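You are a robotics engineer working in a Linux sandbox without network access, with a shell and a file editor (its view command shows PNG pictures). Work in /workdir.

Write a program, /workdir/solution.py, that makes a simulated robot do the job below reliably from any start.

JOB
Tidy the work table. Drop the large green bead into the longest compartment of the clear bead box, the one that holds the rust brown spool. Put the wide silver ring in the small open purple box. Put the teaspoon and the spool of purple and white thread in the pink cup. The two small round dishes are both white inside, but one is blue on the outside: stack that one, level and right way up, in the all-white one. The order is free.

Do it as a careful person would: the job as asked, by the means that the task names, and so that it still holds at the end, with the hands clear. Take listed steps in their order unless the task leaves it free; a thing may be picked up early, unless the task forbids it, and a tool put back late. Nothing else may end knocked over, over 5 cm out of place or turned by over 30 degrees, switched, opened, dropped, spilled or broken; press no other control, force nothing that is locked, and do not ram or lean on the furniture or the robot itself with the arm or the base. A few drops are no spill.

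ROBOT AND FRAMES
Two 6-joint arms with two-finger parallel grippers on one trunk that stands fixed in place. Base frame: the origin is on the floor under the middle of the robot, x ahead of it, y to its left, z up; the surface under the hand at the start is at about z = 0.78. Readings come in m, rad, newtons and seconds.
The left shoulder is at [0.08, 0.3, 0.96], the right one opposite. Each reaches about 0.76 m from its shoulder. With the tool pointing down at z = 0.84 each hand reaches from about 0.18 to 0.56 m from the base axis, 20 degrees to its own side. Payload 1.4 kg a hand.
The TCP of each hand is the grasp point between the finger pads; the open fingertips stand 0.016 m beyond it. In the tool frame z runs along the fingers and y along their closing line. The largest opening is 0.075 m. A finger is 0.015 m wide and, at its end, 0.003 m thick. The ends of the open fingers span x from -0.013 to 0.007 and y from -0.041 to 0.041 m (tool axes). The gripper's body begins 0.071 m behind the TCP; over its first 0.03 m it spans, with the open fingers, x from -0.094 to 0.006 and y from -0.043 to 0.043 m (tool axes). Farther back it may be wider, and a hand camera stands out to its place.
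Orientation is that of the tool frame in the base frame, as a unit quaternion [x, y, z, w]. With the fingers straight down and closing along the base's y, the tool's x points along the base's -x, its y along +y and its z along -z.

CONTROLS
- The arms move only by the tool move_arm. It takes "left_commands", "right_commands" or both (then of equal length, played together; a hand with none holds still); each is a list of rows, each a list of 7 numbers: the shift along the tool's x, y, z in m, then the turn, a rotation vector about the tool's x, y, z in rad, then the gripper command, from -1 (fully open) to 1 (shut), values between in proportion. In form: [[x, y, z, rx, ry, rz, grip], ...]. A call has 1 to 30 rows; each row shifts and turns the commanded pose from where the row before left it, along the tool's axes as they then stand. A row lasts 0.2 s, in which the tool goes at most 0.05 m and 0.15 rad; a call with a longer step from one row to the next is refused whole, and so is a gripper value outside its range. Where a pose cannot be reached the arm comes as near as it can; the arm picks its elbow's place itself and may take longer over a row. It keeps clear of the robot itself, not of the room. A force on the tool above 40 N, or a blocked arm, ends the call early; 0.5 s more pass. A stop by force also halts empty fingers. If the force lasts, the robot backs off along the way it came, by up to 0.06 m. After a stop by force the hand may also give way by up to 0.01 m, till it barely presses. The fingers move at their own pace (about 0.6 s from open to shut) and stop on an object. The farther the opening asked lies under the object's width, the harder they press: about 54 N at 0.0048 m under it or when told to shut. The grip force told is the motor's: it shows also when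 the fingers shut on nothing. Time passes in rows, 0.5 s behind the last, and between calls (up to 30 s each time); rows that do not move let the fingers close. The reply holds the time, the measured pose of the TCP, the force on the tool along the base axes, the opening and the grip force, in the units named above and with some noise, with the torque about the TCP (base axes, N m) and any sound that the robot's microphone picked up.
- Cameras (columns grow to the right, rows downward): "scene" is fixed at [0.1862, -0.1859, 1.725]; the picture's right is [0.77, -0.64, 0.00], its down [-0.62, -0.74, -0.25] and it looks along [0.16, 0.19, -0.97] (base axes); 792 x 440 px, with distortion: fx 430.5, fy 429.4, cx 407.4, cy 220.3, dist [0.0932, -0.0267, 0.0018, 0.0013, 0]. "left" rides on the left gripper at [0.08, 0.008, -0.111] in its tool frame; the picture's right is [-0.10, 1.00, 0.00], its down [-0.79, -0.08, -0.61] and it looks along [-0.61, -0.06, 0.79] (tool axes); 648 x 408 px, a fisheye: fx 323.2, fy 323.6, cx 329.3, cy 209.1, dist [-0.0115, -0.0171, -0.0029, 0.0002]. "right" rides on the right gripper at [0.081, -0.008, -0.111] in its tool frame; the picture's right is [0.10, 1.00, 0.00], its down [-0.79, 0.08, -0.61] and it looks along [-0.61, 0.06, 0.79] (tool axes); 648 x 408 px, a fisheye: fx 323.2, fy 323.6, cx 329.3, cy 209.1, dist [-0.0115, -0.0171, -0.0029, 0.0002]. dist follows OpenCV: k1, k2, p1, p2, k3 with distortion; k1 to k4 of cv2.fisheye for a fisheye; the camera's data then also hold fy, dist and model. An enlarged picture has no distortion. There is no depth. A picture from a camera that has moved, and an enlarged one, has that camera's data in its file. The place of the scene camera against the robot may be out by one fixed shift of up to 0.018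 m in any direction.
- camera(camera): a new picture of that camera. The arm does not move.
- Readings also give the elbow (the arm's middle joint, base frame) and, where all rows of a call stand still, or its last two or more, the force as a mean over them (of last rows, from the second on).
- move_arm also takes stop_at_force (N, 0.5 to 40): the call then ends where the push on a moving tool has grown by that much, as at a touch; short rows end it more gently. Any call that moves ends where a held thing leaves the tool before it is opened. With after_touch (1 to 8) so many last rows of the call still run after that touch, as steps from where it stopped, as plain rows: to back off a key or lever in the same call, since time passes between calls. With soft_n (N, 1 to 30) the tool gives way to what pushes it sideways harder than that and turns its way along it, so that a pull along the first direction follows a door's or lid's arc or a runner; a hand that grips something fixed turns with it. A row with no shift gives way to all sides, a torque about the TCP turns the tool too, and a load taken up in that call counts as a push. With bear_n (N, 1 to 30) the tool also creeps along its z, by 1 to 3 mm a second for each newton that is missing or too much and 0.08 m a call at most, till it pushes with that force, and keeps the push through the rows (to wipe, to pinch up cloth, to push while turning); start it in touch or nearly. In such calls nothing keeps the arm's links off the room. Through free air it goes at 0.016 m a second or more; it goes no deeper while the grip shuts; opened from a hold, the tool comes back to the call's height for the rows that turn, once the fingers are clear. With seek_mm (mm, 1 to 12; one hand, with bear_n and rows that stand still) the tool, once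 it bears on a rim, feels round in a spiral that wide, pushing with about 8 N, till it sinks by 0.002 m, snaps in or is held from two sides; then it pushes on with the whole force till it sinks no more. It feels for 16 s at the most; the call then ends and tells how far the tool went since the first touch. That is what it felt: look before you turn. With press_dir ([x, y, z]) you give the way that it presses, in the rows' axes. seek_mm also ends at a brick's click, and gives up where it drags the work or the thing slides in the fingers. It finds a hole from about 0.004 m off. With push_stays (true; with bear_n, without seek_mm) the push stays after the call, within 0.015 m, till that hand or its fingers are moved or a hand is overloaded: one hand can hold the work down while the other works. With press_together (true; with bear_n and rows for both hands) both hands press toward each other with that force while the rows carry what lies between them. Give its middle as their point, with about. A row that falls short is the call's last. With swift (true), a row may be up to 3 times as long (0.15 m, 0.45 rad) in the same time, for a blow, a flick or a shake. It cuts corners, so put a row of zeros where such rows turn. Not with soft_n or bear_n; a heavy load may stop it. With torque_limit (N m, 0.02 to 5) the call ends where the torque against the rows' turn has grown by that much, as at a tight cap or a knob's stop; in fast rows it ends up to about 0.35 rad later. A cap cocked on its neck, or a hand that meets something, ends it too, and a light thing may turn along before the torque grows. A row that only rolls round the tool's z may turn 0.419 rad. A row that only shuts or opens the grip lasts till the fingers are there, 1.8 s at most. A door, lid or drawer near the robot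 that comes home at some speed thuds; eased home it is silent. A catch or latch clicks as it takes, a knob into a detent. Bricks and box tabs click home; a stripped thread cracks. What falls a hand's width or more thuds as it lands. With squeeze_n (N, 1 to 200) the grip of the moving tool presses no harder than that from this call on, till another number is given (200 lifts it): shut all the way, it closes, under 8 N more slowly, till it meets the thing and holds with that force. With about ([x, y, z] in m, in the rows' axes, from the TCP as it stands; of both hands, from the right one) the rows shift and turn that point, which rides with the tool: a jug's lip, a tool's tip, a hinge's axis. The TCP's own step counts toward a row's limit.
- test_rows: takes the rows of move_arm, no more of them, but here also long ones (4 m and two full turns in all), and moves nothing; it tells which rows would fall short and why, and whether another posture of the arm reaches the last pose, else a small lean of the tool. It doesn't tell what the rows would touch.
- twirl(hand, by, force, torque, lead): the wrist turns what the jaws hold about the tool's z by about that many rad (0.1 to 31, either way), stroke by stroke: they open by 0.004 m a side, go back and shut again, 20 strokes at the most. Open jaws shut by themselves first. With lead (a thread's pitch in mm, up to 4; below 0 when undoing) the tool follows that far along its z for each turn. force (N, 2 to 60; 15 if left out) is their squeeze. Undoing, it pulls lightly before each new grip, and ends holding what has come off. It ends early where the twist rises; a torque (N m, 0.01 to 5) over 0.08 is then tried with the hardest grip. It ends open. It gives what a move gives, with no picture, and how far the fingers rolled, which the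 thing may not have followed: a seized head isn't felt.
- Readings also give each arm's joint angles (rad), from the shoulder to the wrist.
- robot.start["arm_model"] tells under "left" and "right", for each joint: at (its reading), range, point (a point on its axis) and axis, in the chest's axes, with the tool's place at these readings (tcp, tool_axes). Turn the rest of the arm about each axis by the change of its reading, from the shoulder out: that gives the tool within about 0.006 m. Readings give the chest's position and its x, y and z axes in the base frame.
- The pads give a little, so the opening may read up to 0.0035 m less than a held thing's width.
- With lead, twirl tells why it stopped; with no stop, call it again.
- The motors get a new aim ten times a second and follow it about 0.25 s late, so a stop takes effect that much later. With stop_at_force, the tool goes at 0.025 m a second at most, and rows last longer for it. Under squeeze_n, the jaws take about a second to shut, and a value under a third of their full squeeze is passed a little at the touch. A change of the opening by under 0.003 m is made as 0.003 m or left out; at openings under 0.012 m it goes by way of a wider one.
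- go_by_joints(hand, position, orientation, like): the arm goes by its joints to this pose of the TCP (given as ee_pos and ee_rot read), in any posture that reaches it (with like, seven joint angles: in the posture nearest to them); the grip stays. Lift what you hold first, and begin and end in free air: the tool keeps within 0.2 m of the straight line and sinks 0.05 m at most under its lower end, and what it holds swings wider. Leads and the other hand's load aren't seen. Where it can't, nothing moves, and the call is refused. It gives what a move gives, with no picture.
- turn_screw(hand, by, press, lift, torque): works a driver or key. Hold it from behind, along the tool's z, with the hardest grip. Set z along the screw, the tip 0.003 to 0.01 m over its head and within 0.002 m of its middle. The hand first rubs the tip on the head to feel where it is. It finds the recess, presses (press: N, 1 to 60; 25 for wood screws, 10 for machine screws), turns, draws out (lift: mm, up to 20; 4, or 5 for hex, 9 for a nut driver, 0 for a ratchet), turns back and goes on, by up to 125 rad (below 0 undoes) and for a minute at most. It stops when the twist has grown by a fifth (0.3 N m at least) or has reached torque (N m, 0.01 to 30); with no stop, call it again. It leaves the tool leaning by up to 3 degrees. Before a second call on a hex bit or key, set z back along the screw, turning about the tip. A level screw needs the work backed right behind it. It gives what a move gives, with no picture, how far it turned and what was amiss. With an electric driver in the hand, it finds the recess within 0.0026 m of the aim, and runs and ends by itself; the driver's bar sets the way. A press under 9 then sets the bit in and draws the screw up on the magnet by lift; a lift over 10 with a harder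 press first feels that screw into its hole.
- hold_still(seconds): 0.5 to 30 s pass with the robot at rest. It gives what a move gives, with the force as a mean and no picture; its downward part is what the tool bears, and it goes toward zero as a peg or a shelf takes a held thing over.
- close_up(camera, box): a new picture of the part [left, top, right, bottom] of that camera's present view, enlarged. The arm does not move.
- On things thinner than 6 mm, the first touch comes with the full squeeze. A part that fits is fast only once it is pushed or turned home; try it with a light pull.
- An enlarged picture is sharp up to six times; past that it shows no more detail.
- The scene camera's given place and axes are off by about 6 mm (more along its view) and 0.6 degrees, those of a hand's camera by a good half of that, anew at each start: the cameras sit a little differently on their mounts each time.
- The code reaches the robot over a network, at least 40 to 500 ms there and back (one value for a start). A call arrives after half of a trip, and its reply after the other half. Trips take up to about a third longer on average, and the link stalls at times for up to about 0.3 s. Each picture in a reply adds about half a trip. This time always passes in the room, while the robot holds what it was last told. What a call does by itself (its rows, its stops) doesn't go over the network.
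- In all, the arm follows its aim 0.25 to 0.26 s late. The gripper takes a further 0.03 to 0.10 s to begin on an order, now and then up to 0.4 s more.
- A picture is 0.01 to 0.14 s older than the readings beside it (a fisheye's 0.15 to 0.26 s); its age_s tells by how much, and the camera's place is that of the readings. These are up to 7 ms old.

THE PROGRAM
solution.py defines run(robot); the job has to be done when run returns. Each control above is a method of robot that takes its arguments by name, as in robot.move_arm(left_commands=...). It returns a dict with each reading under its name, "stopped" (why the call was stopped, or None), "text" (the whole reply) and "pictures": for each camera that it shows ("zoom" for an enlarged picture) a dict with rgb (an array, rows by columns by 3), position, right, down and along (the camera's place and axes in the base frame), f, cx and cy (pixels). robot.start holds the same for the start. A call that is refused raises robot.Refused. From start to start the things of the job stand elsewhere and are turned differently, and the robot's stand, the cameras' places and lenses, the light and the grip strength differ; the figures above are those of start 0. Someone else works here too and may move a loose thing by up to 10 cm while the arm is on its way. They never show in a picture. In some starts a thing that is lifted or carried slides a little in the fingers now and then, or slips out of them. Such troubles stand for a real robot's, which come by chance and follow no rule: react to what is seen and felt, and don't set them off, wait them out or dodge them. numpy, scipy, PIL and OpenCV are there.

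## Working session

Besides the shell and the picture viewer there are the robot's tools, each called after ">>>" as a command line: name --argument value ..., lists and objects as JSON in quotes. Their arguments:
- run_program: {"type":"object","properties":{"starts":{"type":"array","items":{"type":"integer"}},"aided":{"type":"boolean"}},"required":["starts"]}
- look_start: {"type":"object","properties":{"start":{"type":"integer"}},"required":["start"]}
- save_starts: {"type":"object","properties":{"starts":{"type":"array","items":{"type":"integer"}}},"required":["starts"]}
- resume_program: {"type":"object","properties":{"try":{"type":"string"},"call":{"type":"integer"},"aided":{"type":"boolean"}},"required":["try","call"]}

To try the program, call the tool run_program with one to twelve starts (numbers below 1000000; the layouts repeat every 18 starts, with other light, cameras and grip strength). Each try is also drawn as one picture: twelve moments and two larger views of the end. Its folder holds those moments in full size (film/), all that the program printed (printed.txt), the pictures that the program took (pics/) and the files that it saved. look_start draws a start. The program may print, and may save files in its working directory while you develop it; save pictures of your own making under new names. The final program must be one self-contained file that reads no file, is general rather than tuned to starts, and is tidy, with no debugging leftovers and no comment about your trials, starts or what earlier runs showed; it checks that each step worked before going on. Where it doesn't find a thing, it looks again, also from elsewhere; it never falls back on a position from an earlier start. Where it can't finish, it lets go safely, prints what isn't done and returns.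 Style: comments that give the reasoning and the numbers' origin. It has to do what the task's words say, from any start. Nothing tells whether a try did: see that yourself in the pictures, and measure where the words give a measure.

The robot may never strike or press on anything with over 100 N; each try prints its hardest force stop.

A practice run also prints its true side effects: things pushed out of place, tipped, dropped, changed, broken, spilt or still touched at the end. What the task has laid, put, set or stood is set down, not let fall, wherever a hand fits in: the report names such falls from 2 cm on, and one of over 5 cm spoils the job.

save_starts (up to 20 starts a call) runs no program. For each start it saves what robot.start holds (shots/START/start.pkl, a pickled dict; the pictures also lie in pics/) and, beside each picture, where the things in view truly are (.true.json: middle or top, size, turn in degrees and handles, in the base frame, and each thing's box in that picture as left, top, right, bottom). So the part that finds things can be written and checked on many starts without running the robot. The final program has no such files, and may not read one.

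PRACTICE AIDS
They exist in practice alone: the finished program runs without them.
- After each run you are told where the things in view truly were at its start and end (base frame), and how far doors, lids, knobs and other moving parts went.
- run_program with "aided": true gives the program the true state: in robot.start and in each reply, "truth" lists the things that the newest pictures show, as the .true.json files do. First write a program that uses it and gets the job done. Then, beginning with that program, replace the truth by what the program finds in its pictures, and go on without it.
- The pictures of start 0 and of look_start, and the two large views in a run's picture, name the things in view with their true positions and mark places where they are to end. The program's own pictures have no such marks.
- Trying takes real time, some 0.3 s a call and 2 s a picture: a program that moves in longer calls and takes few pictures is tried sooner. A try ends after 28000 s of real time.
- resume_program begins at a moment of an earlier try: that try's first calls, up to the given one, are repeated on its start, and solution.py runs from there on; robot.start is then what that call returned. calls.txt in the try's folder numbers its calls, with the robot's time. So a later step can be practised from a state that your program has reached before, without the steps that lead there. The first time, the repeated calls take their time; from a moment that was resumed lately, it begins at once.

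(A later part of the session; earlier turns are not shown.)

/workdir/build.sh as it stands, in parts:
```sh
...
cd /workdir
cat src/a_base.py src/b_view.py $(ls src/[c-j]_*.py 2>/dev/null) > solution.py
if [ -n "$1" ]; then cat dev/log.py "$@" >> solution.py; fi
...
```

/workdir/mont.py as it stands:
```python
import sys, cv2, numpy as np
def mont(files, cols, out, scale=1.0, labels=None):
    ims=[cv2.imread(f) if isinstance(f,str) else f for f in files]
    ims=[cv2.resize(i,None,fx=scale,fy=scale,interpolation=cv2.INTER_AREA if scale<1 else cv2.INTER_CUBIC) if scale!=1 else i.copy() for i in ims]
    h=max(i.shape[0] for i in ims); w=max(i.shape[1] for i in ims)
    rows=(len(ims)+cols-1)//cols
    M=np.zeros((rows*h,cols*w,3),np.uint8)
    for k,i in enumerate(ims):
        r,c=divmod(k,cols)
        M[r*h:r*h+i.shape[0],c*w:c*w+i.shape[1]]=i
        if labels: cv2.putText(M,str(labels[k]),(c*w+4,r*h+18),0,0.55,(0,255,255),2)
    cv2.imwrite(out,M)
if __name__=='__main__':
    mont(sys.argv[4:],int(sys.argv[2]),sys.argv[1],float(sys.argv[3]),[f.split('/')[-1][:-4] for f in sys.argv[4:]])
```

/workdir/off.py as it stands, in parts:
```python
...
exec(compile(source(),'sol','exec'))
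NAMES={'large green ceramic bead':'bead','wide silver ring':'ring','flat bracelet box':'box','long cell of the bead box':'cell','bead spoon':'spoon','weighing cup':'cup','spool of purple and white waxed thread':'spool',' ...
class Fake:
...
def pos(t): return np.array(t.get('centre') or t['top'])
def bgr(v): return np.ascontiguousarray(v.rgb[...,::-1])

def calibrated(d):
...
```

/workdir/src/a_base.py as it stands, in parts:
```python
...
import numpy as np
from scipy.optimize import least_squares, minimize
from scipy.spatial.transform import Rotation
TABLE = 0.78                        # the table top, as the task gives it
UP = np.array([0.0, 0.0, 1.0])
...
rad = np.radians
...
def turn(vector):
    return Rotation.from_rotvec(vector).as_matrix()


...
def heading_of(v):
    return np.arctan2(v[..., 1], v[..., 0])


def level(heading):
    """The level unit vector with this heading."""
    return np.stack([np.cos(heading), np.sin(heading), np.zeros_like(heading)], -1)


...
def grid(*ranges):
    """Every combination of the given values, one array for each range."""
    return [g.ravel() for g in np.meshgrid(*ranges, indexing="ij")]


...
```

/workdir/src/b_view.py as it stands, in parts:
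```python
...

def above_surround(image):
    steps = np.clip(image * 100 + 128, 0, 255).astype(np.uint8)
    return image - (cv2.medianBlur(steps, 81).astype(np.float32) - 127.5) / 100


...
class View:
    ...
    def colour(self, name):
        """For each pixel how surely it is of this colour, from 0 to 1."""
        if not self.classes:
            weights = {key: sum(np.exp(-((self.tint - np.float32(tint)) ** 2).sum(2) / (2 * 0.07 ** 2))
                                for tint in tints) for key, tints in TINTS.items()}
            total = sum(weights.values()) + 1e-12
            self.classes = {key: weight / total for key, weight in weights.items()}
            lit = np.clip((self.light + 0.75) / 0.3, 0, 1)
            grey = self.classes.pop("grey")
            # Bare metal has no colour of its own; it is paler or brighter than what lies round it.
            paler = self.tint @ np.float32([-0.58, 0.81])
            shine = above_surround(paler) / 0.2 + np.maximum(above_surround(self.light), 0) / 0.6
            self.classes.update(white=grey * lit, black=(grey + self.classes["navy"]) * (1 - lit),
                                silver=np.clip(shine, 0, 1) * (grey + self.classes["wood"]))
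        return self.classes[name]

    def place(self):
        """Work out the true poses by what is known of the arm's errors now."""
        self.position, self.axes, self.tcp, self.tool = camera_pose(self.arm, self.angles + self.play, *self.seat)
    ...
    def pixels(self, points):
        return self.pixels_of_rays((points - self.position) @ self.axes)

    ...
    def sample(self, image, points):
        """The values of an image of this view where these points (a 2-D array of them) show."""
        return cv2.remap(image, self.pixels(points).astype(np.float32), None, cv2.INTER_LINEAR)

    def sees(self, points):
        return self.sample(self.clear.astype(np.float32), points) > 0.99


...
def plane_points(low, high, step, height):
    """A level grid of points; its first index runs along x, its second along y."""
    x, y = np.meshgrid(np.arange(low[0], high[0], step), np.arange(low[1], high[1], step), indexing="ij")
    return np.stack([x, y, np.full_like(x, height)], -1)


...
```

View /workdir/v/a.png

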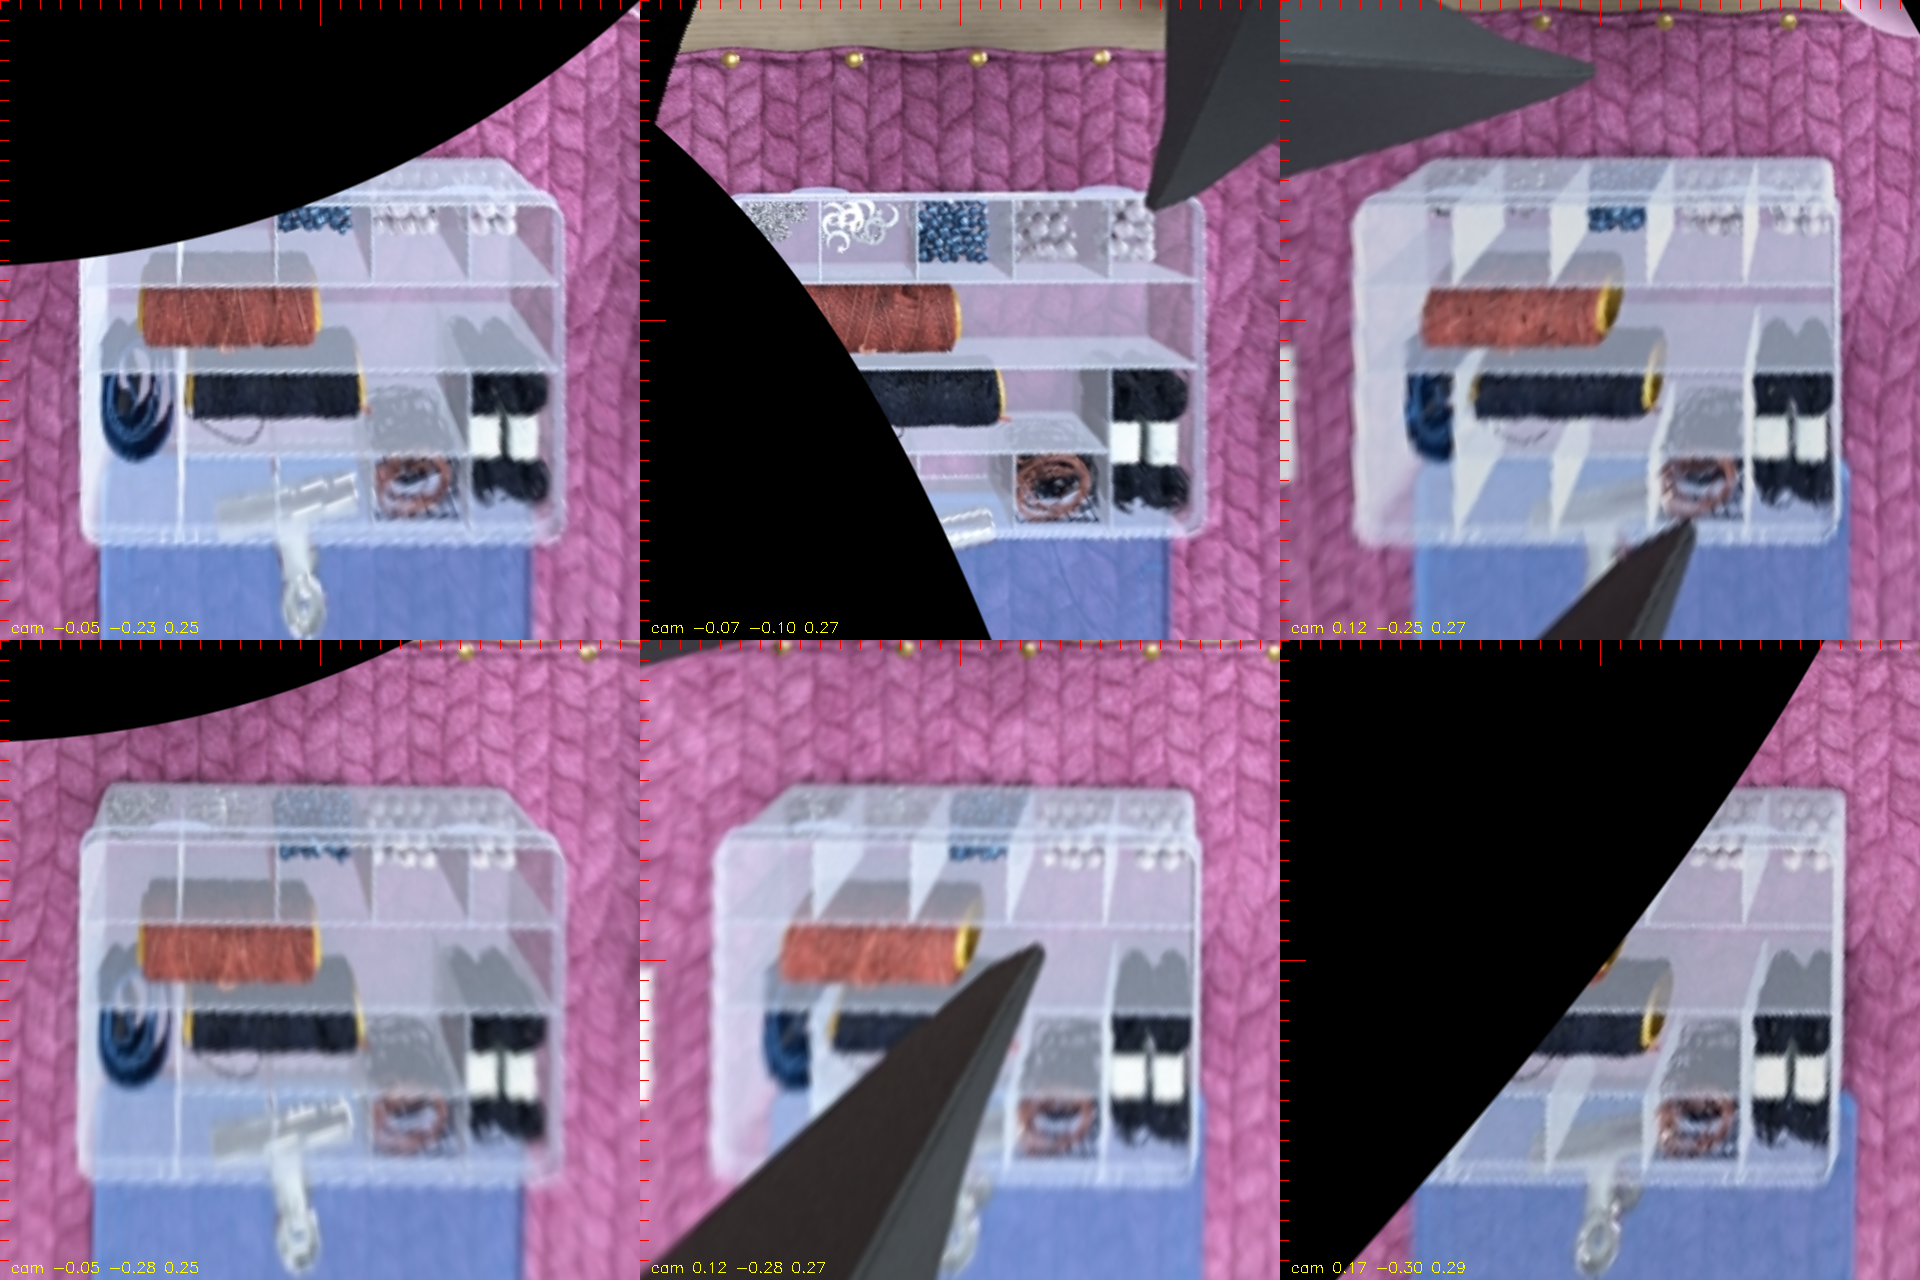

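```bash
cd /workdir && cat > src/c_things.py <<'EOF'
# ------------------------------------------------------------------ the things

def circle(radius, z, count=24):
    return radius * level(np.arange(count) * 2 * np.pi / count) + z * UP


def circles(*profile):
    return np.concatenate([circle(radius, z) for radius, z in profile])


def block_edges(middle, half):
    """Points along a block's edges, which a fisheye shows bent."""
    points = np.stack(grid(*[np.linspace(-1, 1, 5)] * 3), -1)
    return middle + half * points[(np.abs(points) == 1).sum(1) >= 2]


def lathed(profile, thickness, order=(0, 1, 2)):
    """Distance to a wall of this thickness whose line (radius, z) is turned about the z axis."""
    starts, steps = np.array(profile[:-1]), np.diff(profile, axis=0)

    def distance(points):
        x, y, z = (points[..., k] for k in order)
        r, nearest = np.hypot(x, y), np.inf
        for (r0, z0), (dr, dz) in zip(starts, steps):
            along = np.clip(((r - r0) * dr + (z - z0) * dz) / (dr * dr + dz * dz), 0, 1)
            nearest = np.minimum(nearest, np.hypot(r - r0 - along * dr, z - z0 - along * dz))
        return nearest - thickness / 2
    return distance


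def blocks(*corners):
    """Distance to blocks, each given by its lowest and its highest corner."""
    def distance(points):
        nearest = np.inf
        for low, high in corners:
            beyond = np.maximum(low - points, points - high)
            nearest = np.minimum(nearest, np.linalg.norm(np.maximum(beyond, 0), axis=-1) + np.minimum(beyond.max(-1), 0))
        return nearest
    return distance


class Shape:
    """A kind of thing in its own frame, which has its origin under the thing's middle.

    layers: for each colour the convex parts that show in it. hole: a part that does not.
    distance: of points from the solid thing. period: the turn after which it looks the same."""

    def __init__(self, layers, distance, period=0.0, hole=None):
        self.layers, self.distance, self.period, self.hole = layers, distance, period, hole
        self.points = np.concatenate([part for parts in layers.values() for part in parts])
        self.radius = np.hypot(*self.points[:, :2].T).max()
        self.middle = (self.points[:, 2].min() + self.points[:, 2].max()) / 2 * UP

    def signed_parts(self, colour):
        return [(1, part) for part in self.layers[colour]] + ([] if self.hole is None else [(-1, self.hole)])


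DISH_RADIUS, DISH_HEIGHT = 0.055, 0.024
DISH_WALL = lathed([(0.0, 0.003), (0.032, 0.003), (0.0535, 0.0225)], 0.005)
CUP_FLOOR, CUP_HEIGHT, CUP_INSIDE = 0.007, 0.075, (0.026, 0.039)    # inside radius at floor and rim
SPOOL_RADIUS, SPOOL_HALF = 0.019, 0.0455
BOX_FLOOR = 0.006
# The teaspoon's handle as (x, height, half width), and its bowl.
HANDLE = np.array([[-0.070, 0.002, 0.004], [-0.052, 0.002, 0.0047], [-0.010, 0.009, 0.0035], [0.025, 0.0125, 0.0025]])
BOWL = np.concatenate([circle(1, 0) * [0.023, 0.0145, 0] + [0.047, 0, 0.012],
                       circle(1, 0, 12) * [0.012, 0.0075, 0] + [0.047, 0, 0.003]])
# The bead box: the long compartment runs along x; its spool lies toward -x.
CASE_HALF, CASE_HEIGHT, CELL_Y, CELL_HALF = np.array([0.121, 0.086]), 0.038, -0.0215, 0.020

SHAPES = {
    "bead": Shape({"green": [circles((0.0055, 0.0), (0.0085, 0.004), (0.0085, 0.010), (0.0055, 0.014))]},
                  lathed([(0.0, 0.007), (0.002, 0.007)], 0.014)),
    "ring": Shape({"silver": [circles((0.0145, 0.003), (0.013, 0.006))]},
                  lathed([(0.0115, 0.0029), (0.0115, 0.0031)], 0.006), hole=circle(0.009, 0.005)),
    "purple box": Shape({"purple": [block_edges([0, 0, 0.013], [0.043, 0.043, 0.013])]},
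                        blocks(([-0.043, -0.043, 0], [0.043, 0.043, BOX_FLOOR]),
                               *[([-0.043, y, 0], [0.043, y + 0.003, 0.026]) for y in (-0.043, 0.04)],
                               *[([x, -0.043, 0], [x + 0.003, 0.043, 0.026]) for x in (-0.043, 0.04)]), np.pi / 2),
    "cup": Shape({"pink": [circles((0.028, 0.0), (0.0415, CUP_HEIGHT))]},
                 lathed([(0.0, 0.0055), (0.0275, 0.0055), (0.0405, 0.0735)], 0.003)),
    "spool": Shape({"thread": [circles(*[(0.0185, x) for x in np.linspace(-0.042, 0.042, 5)])[:, [2, 0, 1]]
                               + SPOOL_RADIUS * UP]},
                   lambda p: lathed([(0.013, -0.04), (0.013, 0.04)], 0.012, (1, 2, 0))(p - SPOOL_RADIUS * UP), np.pi),
    "spoon": Shape({"silver": [BOWL] + [np.array([[x, side * half, z + up] for x, z, half in HANDLE[k:k + 2]
                                                  for side in (-1, 1) for up in (-0.001, 0.001)]) for k in range(3)]},
                   blocks(([-0.07, -0.005, 0], [-0.02, 0.005, 0.008]), ([-0.02, -0.004, 0.005], [0.025, 0.004, 0.014]),
                          ([0.025, -0.0145, 0], [0.07, 0.0145, 0.014])), 2 * np.pi),
    "white dish": Shape({"white": [circles((0.033, 0.0), (DISH_RADIUS, DISH_HEIGHT))]}, DISH_WALL),
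    "blue dish": Shape({"white": [circle(DISH_RADIUS - 0.001, DISH_HEIGHT)]}, DISH_WALL),
    "bead box": Shape({"clear": [block_edges([0, 0, CASE_HEIGHT / 2], [*CASE_HALF, CASE_HEIGHT / 2])],
                       "rust": [block_edges([-0.044, CELL_Y, 0.033], [0.042, 0.015, 0.002])]},
                      blocks(([*-CASE_HALF, 0], [CASE_HALF[0], CELL_Y - CELL_HALF, CASE_HEIGHT]),
                             ([-CASE_HALF[0], CELL_Y + CELL_HALF, 0], [*CASE_HALF, CASE_HEIGHT]),
                             ([*-CASE_HALF, 0], [0, 0, CASE_HEIGHT]), ([*-CASE_HALF, 0], [*CASE_HALF, 0.002]),
                             ([CASE_HALF[0] - 0.005, -CASE_HALF[1], 0], [*CASE_HALF, CASE_HEIGHT])), 2 * np.pi),
}


class Thing:
    """A thing at a pose: its origin and its axes as columns."""

    def __init__(self, name, position, axes):
        self.name, self.shape, self.position, self.axes = name, SHAPES[name], position, axes
        self.contrast = self.seen = 0.0     # how well it matched, and how much of it was in sight

    def at(self, points):
        return self.position + points @ self.axes.T

    @property
    def middle(self):
        return self.at(self.shape.middle)

    def own(self, points):
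        return (points - self.position) @ self.axes

    def distance(self, points):
        return self.shape.distance(self.own(points))

    def moved(self, twist):
        """This thing shifted, and turned about its middle."""
        axes = turn(twist[3:]) @ self.axes
        return Thing(self.name, self.middle + twist[:3] - axes @ self.shape.middle, axes)

    def outlines(self, view, colour):
        return [(sign, cv2.convexHull(view.pixels(self.at(part)).astype(np.float32))[:, 0])
                for sign, part in self.shape.signed_parts(colour)]

    def silhouette(self, view, colour):
        mask = np.zeros(view.clear.shape, np.uint8)
        for sign, outline in self.outlines(view, colour):
            cv2.fillConvexPoly(mask, np.round(outline * 8).astype(np.int32), int(sign > 0), shift=3)
        return mask


# ------------------------------------------------------------------ finding things

# The ways a fit may move a thing, each by a first step: shifts, then turns.
ALONG_TABLE = np.diag([0.003, 0.003, 0, 0, 0, 0.05])[[0, 1, 5]]
ANY_WAY = np.diag([0.003, 0.003, 0.003, 0.05, 0.05, 0.05])


def sum_inside(row_sums, outline):
    """The sum of an image inside a convex outline, from its running sums along the
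    rows (Green's theorem). It changes smoothly with the outline, which a fit needs."""
    closed = np.concatenate([outline, outline[:1]])
    marks = np.concatenate([[0], np.cumsum(np.linalg.norm(np.diff(closed, axis=0), axis=1))])
    at = np.linspace(0, marks[-1], 161)
    x, y = np.interp(at, marks, closed[:, 0]), np.interp(at, marks, closed[:, 1])
    return map_coordinates(row_sums, [(y[1:] + y[:-1]) / 2 + 1, (x[1:] + x[:-1]) / 2 + 0.5],
                           order=1, mode="nearest") @ np.diff(y)


def telling(view, others):
    """How much each pixel tells: nothing where it shows the hand or another known thing."""
    weight = view.clear.astype(np.float32)
    for other in others:
        for colour in other.shape.layers:
            weight *= 1 - other.silhouette(view, colour) * view.colour(colour)
    return weight


def fit(thing, views, ways, others=()):
    """Move the thing in the given ways till its outlines best enclose its colours."""
    weights = [telling(view, others) for view in views]
    sums = [(view, colour, np.pad((2 * view.colour(colour) - 1) * weight, 1).cumsum(1))
            for view, weight in zip(views, weights) for colour in thing.shape.layers]

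    def cost(x):
        trial = thing.moved(x @ ways)
        # The last term holds back what the pictures do not tell.
        return 0.5 * x @ x - sum(sign * sum_inside(row_sums, outline) for view, colour, row_sums in sums
                                 for sign, outline in trial.outlines(view, colour))

    x = np.zeros(len(ways))
    for size in (1.5, 0.5):
        x = minimize(cost, x, method="Nelder-Mead", options={
            "initial_simplex": x + size * np.vstack([np.zeros(len(x)), np.eye(len(x))]),
            "xatol": 0.05, "fatol": 1.0, "maxfev": 60 * len(x)}).x
    return judged(thing.moved(x @ ways), views, weights)


def judged(thing, views, weights):
    """Note how much more of its colour lies within the thing's outline than just outside."""
    contrasts = []
    for colour in thing.shape.layers:
        inside, round_it, seen = np.zeros(2), np.zeros(2), [0.0]
        for view, weight in zip(views, weights):
            mask = thing.silhouette(view, colour)
            band = (cv2.dilate(mask, np.ones((13, 13), np.uint8)) - cv2.dilate(mask, np.ones((3, 3), np.uint8))) * view.clear
            inside += (view.colour(colour) * weight * mask).sum(), (weight * mask).sum()
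            round_it += (view.colour(colour) * weight * band).sum(), band.sum()
            area = sum(sign * cv2.contourArea(outline) for sign, outline in thing.outlines(view, colour))
            seen.append(min(1.0, (weight * mask).sum() / (area + 1)))
        contrasts.append((inside[0] / (inside[1] + 10) - round_it[0] / (round_it[1] + 10), max(seen)))
    thing.contrast, thing.seen = np.mean(contrasts, 0)
    return thing


def best_views(point, views, count):
    """The nearest and steepest of the views that show a point."""
    showing = [view for view in views if view.sees(point[None, None])[0, 0]]
    return sorted(showing, key=lambda view: -view.sharpness(point))[:count]


def likely_places(name, views, low, high, height, others, count=3):
    """Where on a level between the corners low and high the thing may stand: the best
    matches of its outline from above with the mean of the views' colours."""
    shape = SHAPES[name]
    step = 0.002 if shape.radius < 0.1 else 0.004
    half = int((shape.radius + 0.012) / step)
    points = plane_points(np.subtract(low, half * step), np.add(high, half * step), step, height + shape.middle[2])
    weights = [view.sample(telling(view, others), points) * view.sharpness(points) for view in views]
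    total = sum(weights) + 0.5
    maps = {colour: (sum(view.sample(view.colour(colour), points) * weight
                         for view, weight in zip(views, weights)) / total).astype(np.float32) for colour in shape.layers}
    headings = np.arange(0, shape.period + 1e-6, 0.006 / shape.radius)
    scores = []
    for heading in headings:
        score = 0
        for colour in shape.layers:
            mask = np.zeros((2 * half + 1,) * 2, np.uint8)
            for sign, part in shape.signed_parts(colour):
                flat = (part @ turn(heading * UP).T)[:, 1::-1] / step + half
                cv2.fillConvexPoly(mask, cv2.convexHull(np.round(flat * 8).astype(np.int32)), int(sign > 0), shift=3)
            band = cv2.dilate(mask, np.ones((9, 9), np.uint8)) - mask
            score += cv2.matchTemplate(maps[colour], (mask / mask.sum() - band / band.sum()).astype(np.float32), cv2.TM_CCORR)
        scores.append(score)
    best, turned, places = np.max(scores, 0), np.argmax(scores, 0), []
    for _ in range(count):
        i, j = np.unravel_index(best.argmax(), best.shape)
        if best[i, j] < 0.1:
            break
        places.append(Thing(name, points[i + half, j + half] - shape.middle, turn(headings[turned[i, j]] * UP)))
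        cv2.circle(best, (int(j), int(i)), int(shape.radius / step), 0, -1)
    return places


EOF
python3 - <<'EOF'
s=open('src/a_base.py').read()
s=s.replace("from scipy.optimize","from scipy.ndimage import distance_transform_edt, map_coordinates\nfrom scipy.optimize")
open('src/a_base.py','w').write(s)
s=open('src/b_view.py').read()
s=s.replace('''def above_surround(image):
    steps = np.clip(image * 100 + 128, 0, 255).astype(np.uint8)''','''def above_surround(image, clear):
    steps = np.clip(image * clear * 100 + 128, 0, 255).astype(np.uint8)''')
s=s.replace("above_surround(paler) / 0.2 + np.maximum(above_surround(self.light), 0) / 0.6","above_surround(paler, self.clear) / 0.2 + np.maximum(above_surround(self.light, self.clear), 0) / 0.6")
s=s.replace('''(grey + self.classes["wood"]))
''','''(grey + self.classes["wood"]))
            # Through the clear box shows whatever it holds; dark and blue lie both in it and beside it.
            self.classes["clear"] = 1 - self.classes["mat"] - self.classes["wood"] - np.maximum(
                self.classes["navy"], self.classes["black"]) / 2
''')
s=s.replace('''    def sees(self, points):''','''    def sharpness(self, points):
        """About how many pixels show a square millimetre of a level surface at these points."""
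        away = self.position - points
        return away[..., 2] / np.linalg.norm(away, axis=-1) ** 3 * (self.focal[0] / 1000) ** 2

    def sees(self, points):''')
open('src/b_view.py','w').write(s)
s=open('off.py').read()
s+='''
TN={'bead':'bead','ring':'ring','purple box':'box','cup':'cup','spool':'spool','spoon':'spoon','white dish':'white','blue dish':'blue','bead box':'cell'}
def err(th,T):
    t=T[TN[th.name]]; p=th.at(np.array([0,CELL_Y,0])) if th.name=='bead box' else th.middle
    e=(p-pos(t))*1000; e[2]=(th.position[2]-(t['foot_top_z'][0] if 'foot_top_z' in t else .784))*1000
    P=th.shape.period; dy=np.degrees((heading_of(th.axes[:,0])-rad(t['yaw'])+P/2)%P-P/2) if P else 0
    return '(%.1f %.1f %.1f|%.0f c%.2f s%.2f)'%(*e,dy,th.contrast,th.seen)
def draw(v,things,im=None):
    im=bgr(v) if im is None else im
    for th in things:
        for c in th.shape.layers:
            for s_,o in th.outlines(v,c): cv2.polylines(im,[np.round(o*8).astype(np.int32)],True,(0,0,255),1,cv2.LINE_AA,3)
    return im
'''
open('off.py','w').write(s)
EOF
cat > t11.py <<'EOF'
exec(open('off.py').read())
for d in sys.argv[1:]:
    log,arms,views,T=calibrated(d); print(d); things=[]
    for name in ('cup','purple box','bead box','bead','spool','white dish','blue dish','spoon','ring'):
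        t=time.time(); h={'bead box':.784,'blue dish':.802}.get(name,TABLE)
        c=likely_places(name,views,(0.18,-0.55),(0.85,0.55),h,things); t1=time.time()
        ways=ALONG_TABLE[:3 if SHAPES[name].period else 2]
        f=[fit(x,best_views(x.middle,views,5),ways,things) for x in c]
        print('  ',name,*[err(x,T) for x in f],'%.1f %.1f'%(t1-t,time.time()-t1)); things.append(max(f,key=lambda x:x.contrast))
mont([draw(views[k],things) for k in (0,4,6,10,11,17)],3,'v/a.png')
EOF
python3 t11.py runs/007_*
```

```text
runs/007_start0
   cup (1.0 0.0 0.0|0 c0.88 s1.00) (0.9 1.1 0.0|0 c0.87 s1.00) (1.3 -0.3 0.0|0 c0.88 s1.00) 3.4 0.1
   purple box (-0.2 1.8 0.0|-1 c0.88 s1.00) 0.9 0.0
   bead box (4.2 0.6 0.0|-0 c0.75 s1.00) (-2.8 -315.0 0.0|85 c0.23 s0.97) (41.5 -536.9 0.0|84 c0.19 s1.00) 0.7 0.4
   bead (1.1 1.1 0.0|0 c0.85 s1.00) (1.1 1.1 0.0|0 c0.85 s1.00) (1.0 1.5 0.0|0 c0.75 s1.00) 0.6 0.1
   spool (0.2 2.7 0.0|-1 c0.68 s1.00) (0.0 3.0 0.0|-0 c0.71 s1.00) (0.3 -0.3 0.0|-0 c0.70 s1.00) 0.8 0.2
   white dish (0.0 0.8 0.0|0 c0.82 s1.00) (389.9 561.0 0.0|0 c0.55 s1.00) (337.1 37.1 0.0|0 c0.52 s1.00) 0.7 0.1
   blue dish (-0.5 -0.4 0.0|0 c0.90 s1.00) (39.9 511.6 0.0|0 c0.55 s1.00) (-44.9 -193.8 0.0|0 c0.30 s1.00) 0.8 0.1
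   spoon (-0.4 1.1 0.0|-0 c0.66 s1.00) (80.2 -44.4 0.0|159 c0.51 s1.00) (235.9 -188.1 0.0|-64 c0.39 s1.00) 1.1 0.5
   ring (1.3 1.0 0.0|0 c0.75 s1.00) (288.4 6.4 0.0|0 c0.40 s1.00) (313.1 7.0 0.0|0 c0.24 s1.00) 0.6 0.2
runs/007_start2
   cup (4.0 0.7 0.0|0 c0.91 s1.00) (4.9 0.0 0.0|0 c0.91 s1.00) (4.0 -0.9 0.0|0 c0.92 s1.00) 3.1 0.1
   purple box (2.0 -0.0 0.0|1 c0.89 s1.00) 0.8 0.0
   bead box (6.7 2.5 0.0|-0 c0.72 s1.00) (8.0 -307.2 0.0|91 c0.26 s1.00) (58.1 -530.7 0.0|68 c0.21 s1.00) 0.7 0.4
   bead (2.5 -1.2 0.0|0 c0.97 s1.00) (2.5 -1.1 0.0|0 c0.97 s1.00) (2.5 -1.0 0.0|0 c0.97 s1.00) 0.6 0.1
   spool (5.3 0.9 0.0|0 c0.80 s1.00) (5.2 0.6 0.0|0 c0.80 s1.00) (5.3 0.8 0.0|0 c0.79 s1.00) 0.8 0.2
   white dish (4.0 -0.2 0.0|0 c0.90 s1.00) (353.1 644.1 0.0|0 c0.53 s1.00) (325.0 105.7 0.0|0 c0.65 s1.00) 0.8 0.1
   blue dish (3.1 1.3 0.0|0 c0.92 s1.00) (31.7 519.2 0.0|0 c0.50 s1.00) (-39.0 -185.1 0.0|0 c0.19 s1.00) 0.7 0.1
   spoon (3.6 -0.4 0.0|0 c0.69 s1.00) (-29.4 -87.8 0.0|179 c0.44 s1.00) (258.6 -71.7 0.0|25 c0.37 s1.00) 1.1 0.4
   ring (2.4 -1.3 0.0|0 c0.70 s1.00) (282.2 331.6 0.0|0 c0.39 s1.00) (241.9 -361.9 0.0|0 c0.27 s1.00) 0.6 0.2
runs/007_start7
   cup (-1.2 0.5 0.0|0 c0.89 s1.00) (-1.2 0.5 0.0|0 c0.91 s1.00) (-1.0 0.6 0.0|0 c0.90 s1.00) 3.0 0.1
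   purple box (-1.3 -0.2 0.0|-1 c0.88 s1.00) 0.8 0.1
   bead box (3.6 2.5 0.0|-1 c0.64 s1.00) (-2.0 -317.8 0.0|89 c0.21 s1.00) (49.6 -519.9 0.0|70 c0.21 s1.00) 0.7 0.4
   bead (-0.8 0.2 0.0|0 c0.88 s1.00) (-0.9 0.2 0.0|0 c0.89 s1.00) (-0.9 0.2 0.0|0 c0.89 s1.00) 0.6 0.1
   spool (-0.2 -1.5 0.0|-0 c0.82 s1.00) (-0.6 -1.0 0.0|-0 c0.82 s1.00) (0.3 -1.8 0.0|-0 c0.79 s1.00) 0.7 0.2
   white dish (-1.7 0.0 0.0|0 c0.89 s1.00) (322.5 671.9 0.0|0 c0.58 s1.00) (284.7 148.5 0.0|0 c0.55 s1.00) 0.7 0.1
   blue dish (-1.4 0.4 0.0|0 c0.90 s1.00) (24.0 504.9 0.0|0 c0.58 s1.00) (-45.4 -193.2 0.0|0 c0.22 s1.00) 0.7 0.1
   spoon (-1.8 1.6 0.0|0 c0.65 s1.00) (-14.4 94.1 0.0|-173 c0.43 s1.00) (290.0 -271.5 0.0|-178 c0.37 s1.00) 1.1 0.4
   ring (-1.1 0.9 0.0|0 c0.74 s1.00) (152.9 -383.9 0.0|0 c0.31 s1.00) (311.9 121.5 0.0|0 c0.40 s1.00) 0.6 0.2
runs/007_start9
   cup (1.9 -3.2 0.0|0 c0.93 s1.00) (1.9 -2.8 0.0|0 c0.91 s1.00) (1.6 -3.5 0.0|0 c0.94 s1.00) 3.0 0.1
   purple box (-2.7 -4.3 0.0|1 c0.87 s1.00) 0.7 0.1
   bead box (3.5 -0.3 0.0|1 c0.72 s1.00) (-1.9 -316.1 0.0|88 c0.23 s0.98) (68.4 -530.5 0.0|72 c0.19 s1.00) 0.7 0.4
   bead (-2.4 -1.7 0.0|0 c0.98 s1.00) (-2.4 -1.7 0.0|0 c0.98 s1.00) (-2.5 -1.5 0.0|0 c0.98 s1.00) 0.6 0.1
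   spool (2.0 -3.4 0.0|1 c0.77 s1.00) (2.1 -3.3 0.0|1 c0.78 s1.00) (2.4 -4.6 0.0|1 c0.79 s1.00) 0.7 0.2
   white dish (4.1 -3.9 0.0|0 c0.91 s1.00) (345.3 635.8 0.0|0 c0.56 s1.00) (308.5 106.4 0.0|0 c0.53 s1.00) 0.8 0.1
   blue dish (2.6 0.7 0.0|0 c0.92 s1.00) (31.9 513.0 0.0|0 c0.57 s1.00) (-38.3 -195.1 0.0|0 c0.24 s1.00) 0.7 0.1
   spoon (-0.4 -4.2 0.0|2 c0.67 s1.00) (60.2 64.9 0.0|-148 c0.50 s0.85) (45.4 -25.1 0.0|67 c0.31 s1.00) 1.1 0.5
   ring (-2.5 -2.4 0.0|0 c0.69 s1.00) (288.1 57.7 0.0|0 c0.34 s1.00) (322.0 57.7 0.0|0 c0.37 s1.00) 0.6 0.2
```

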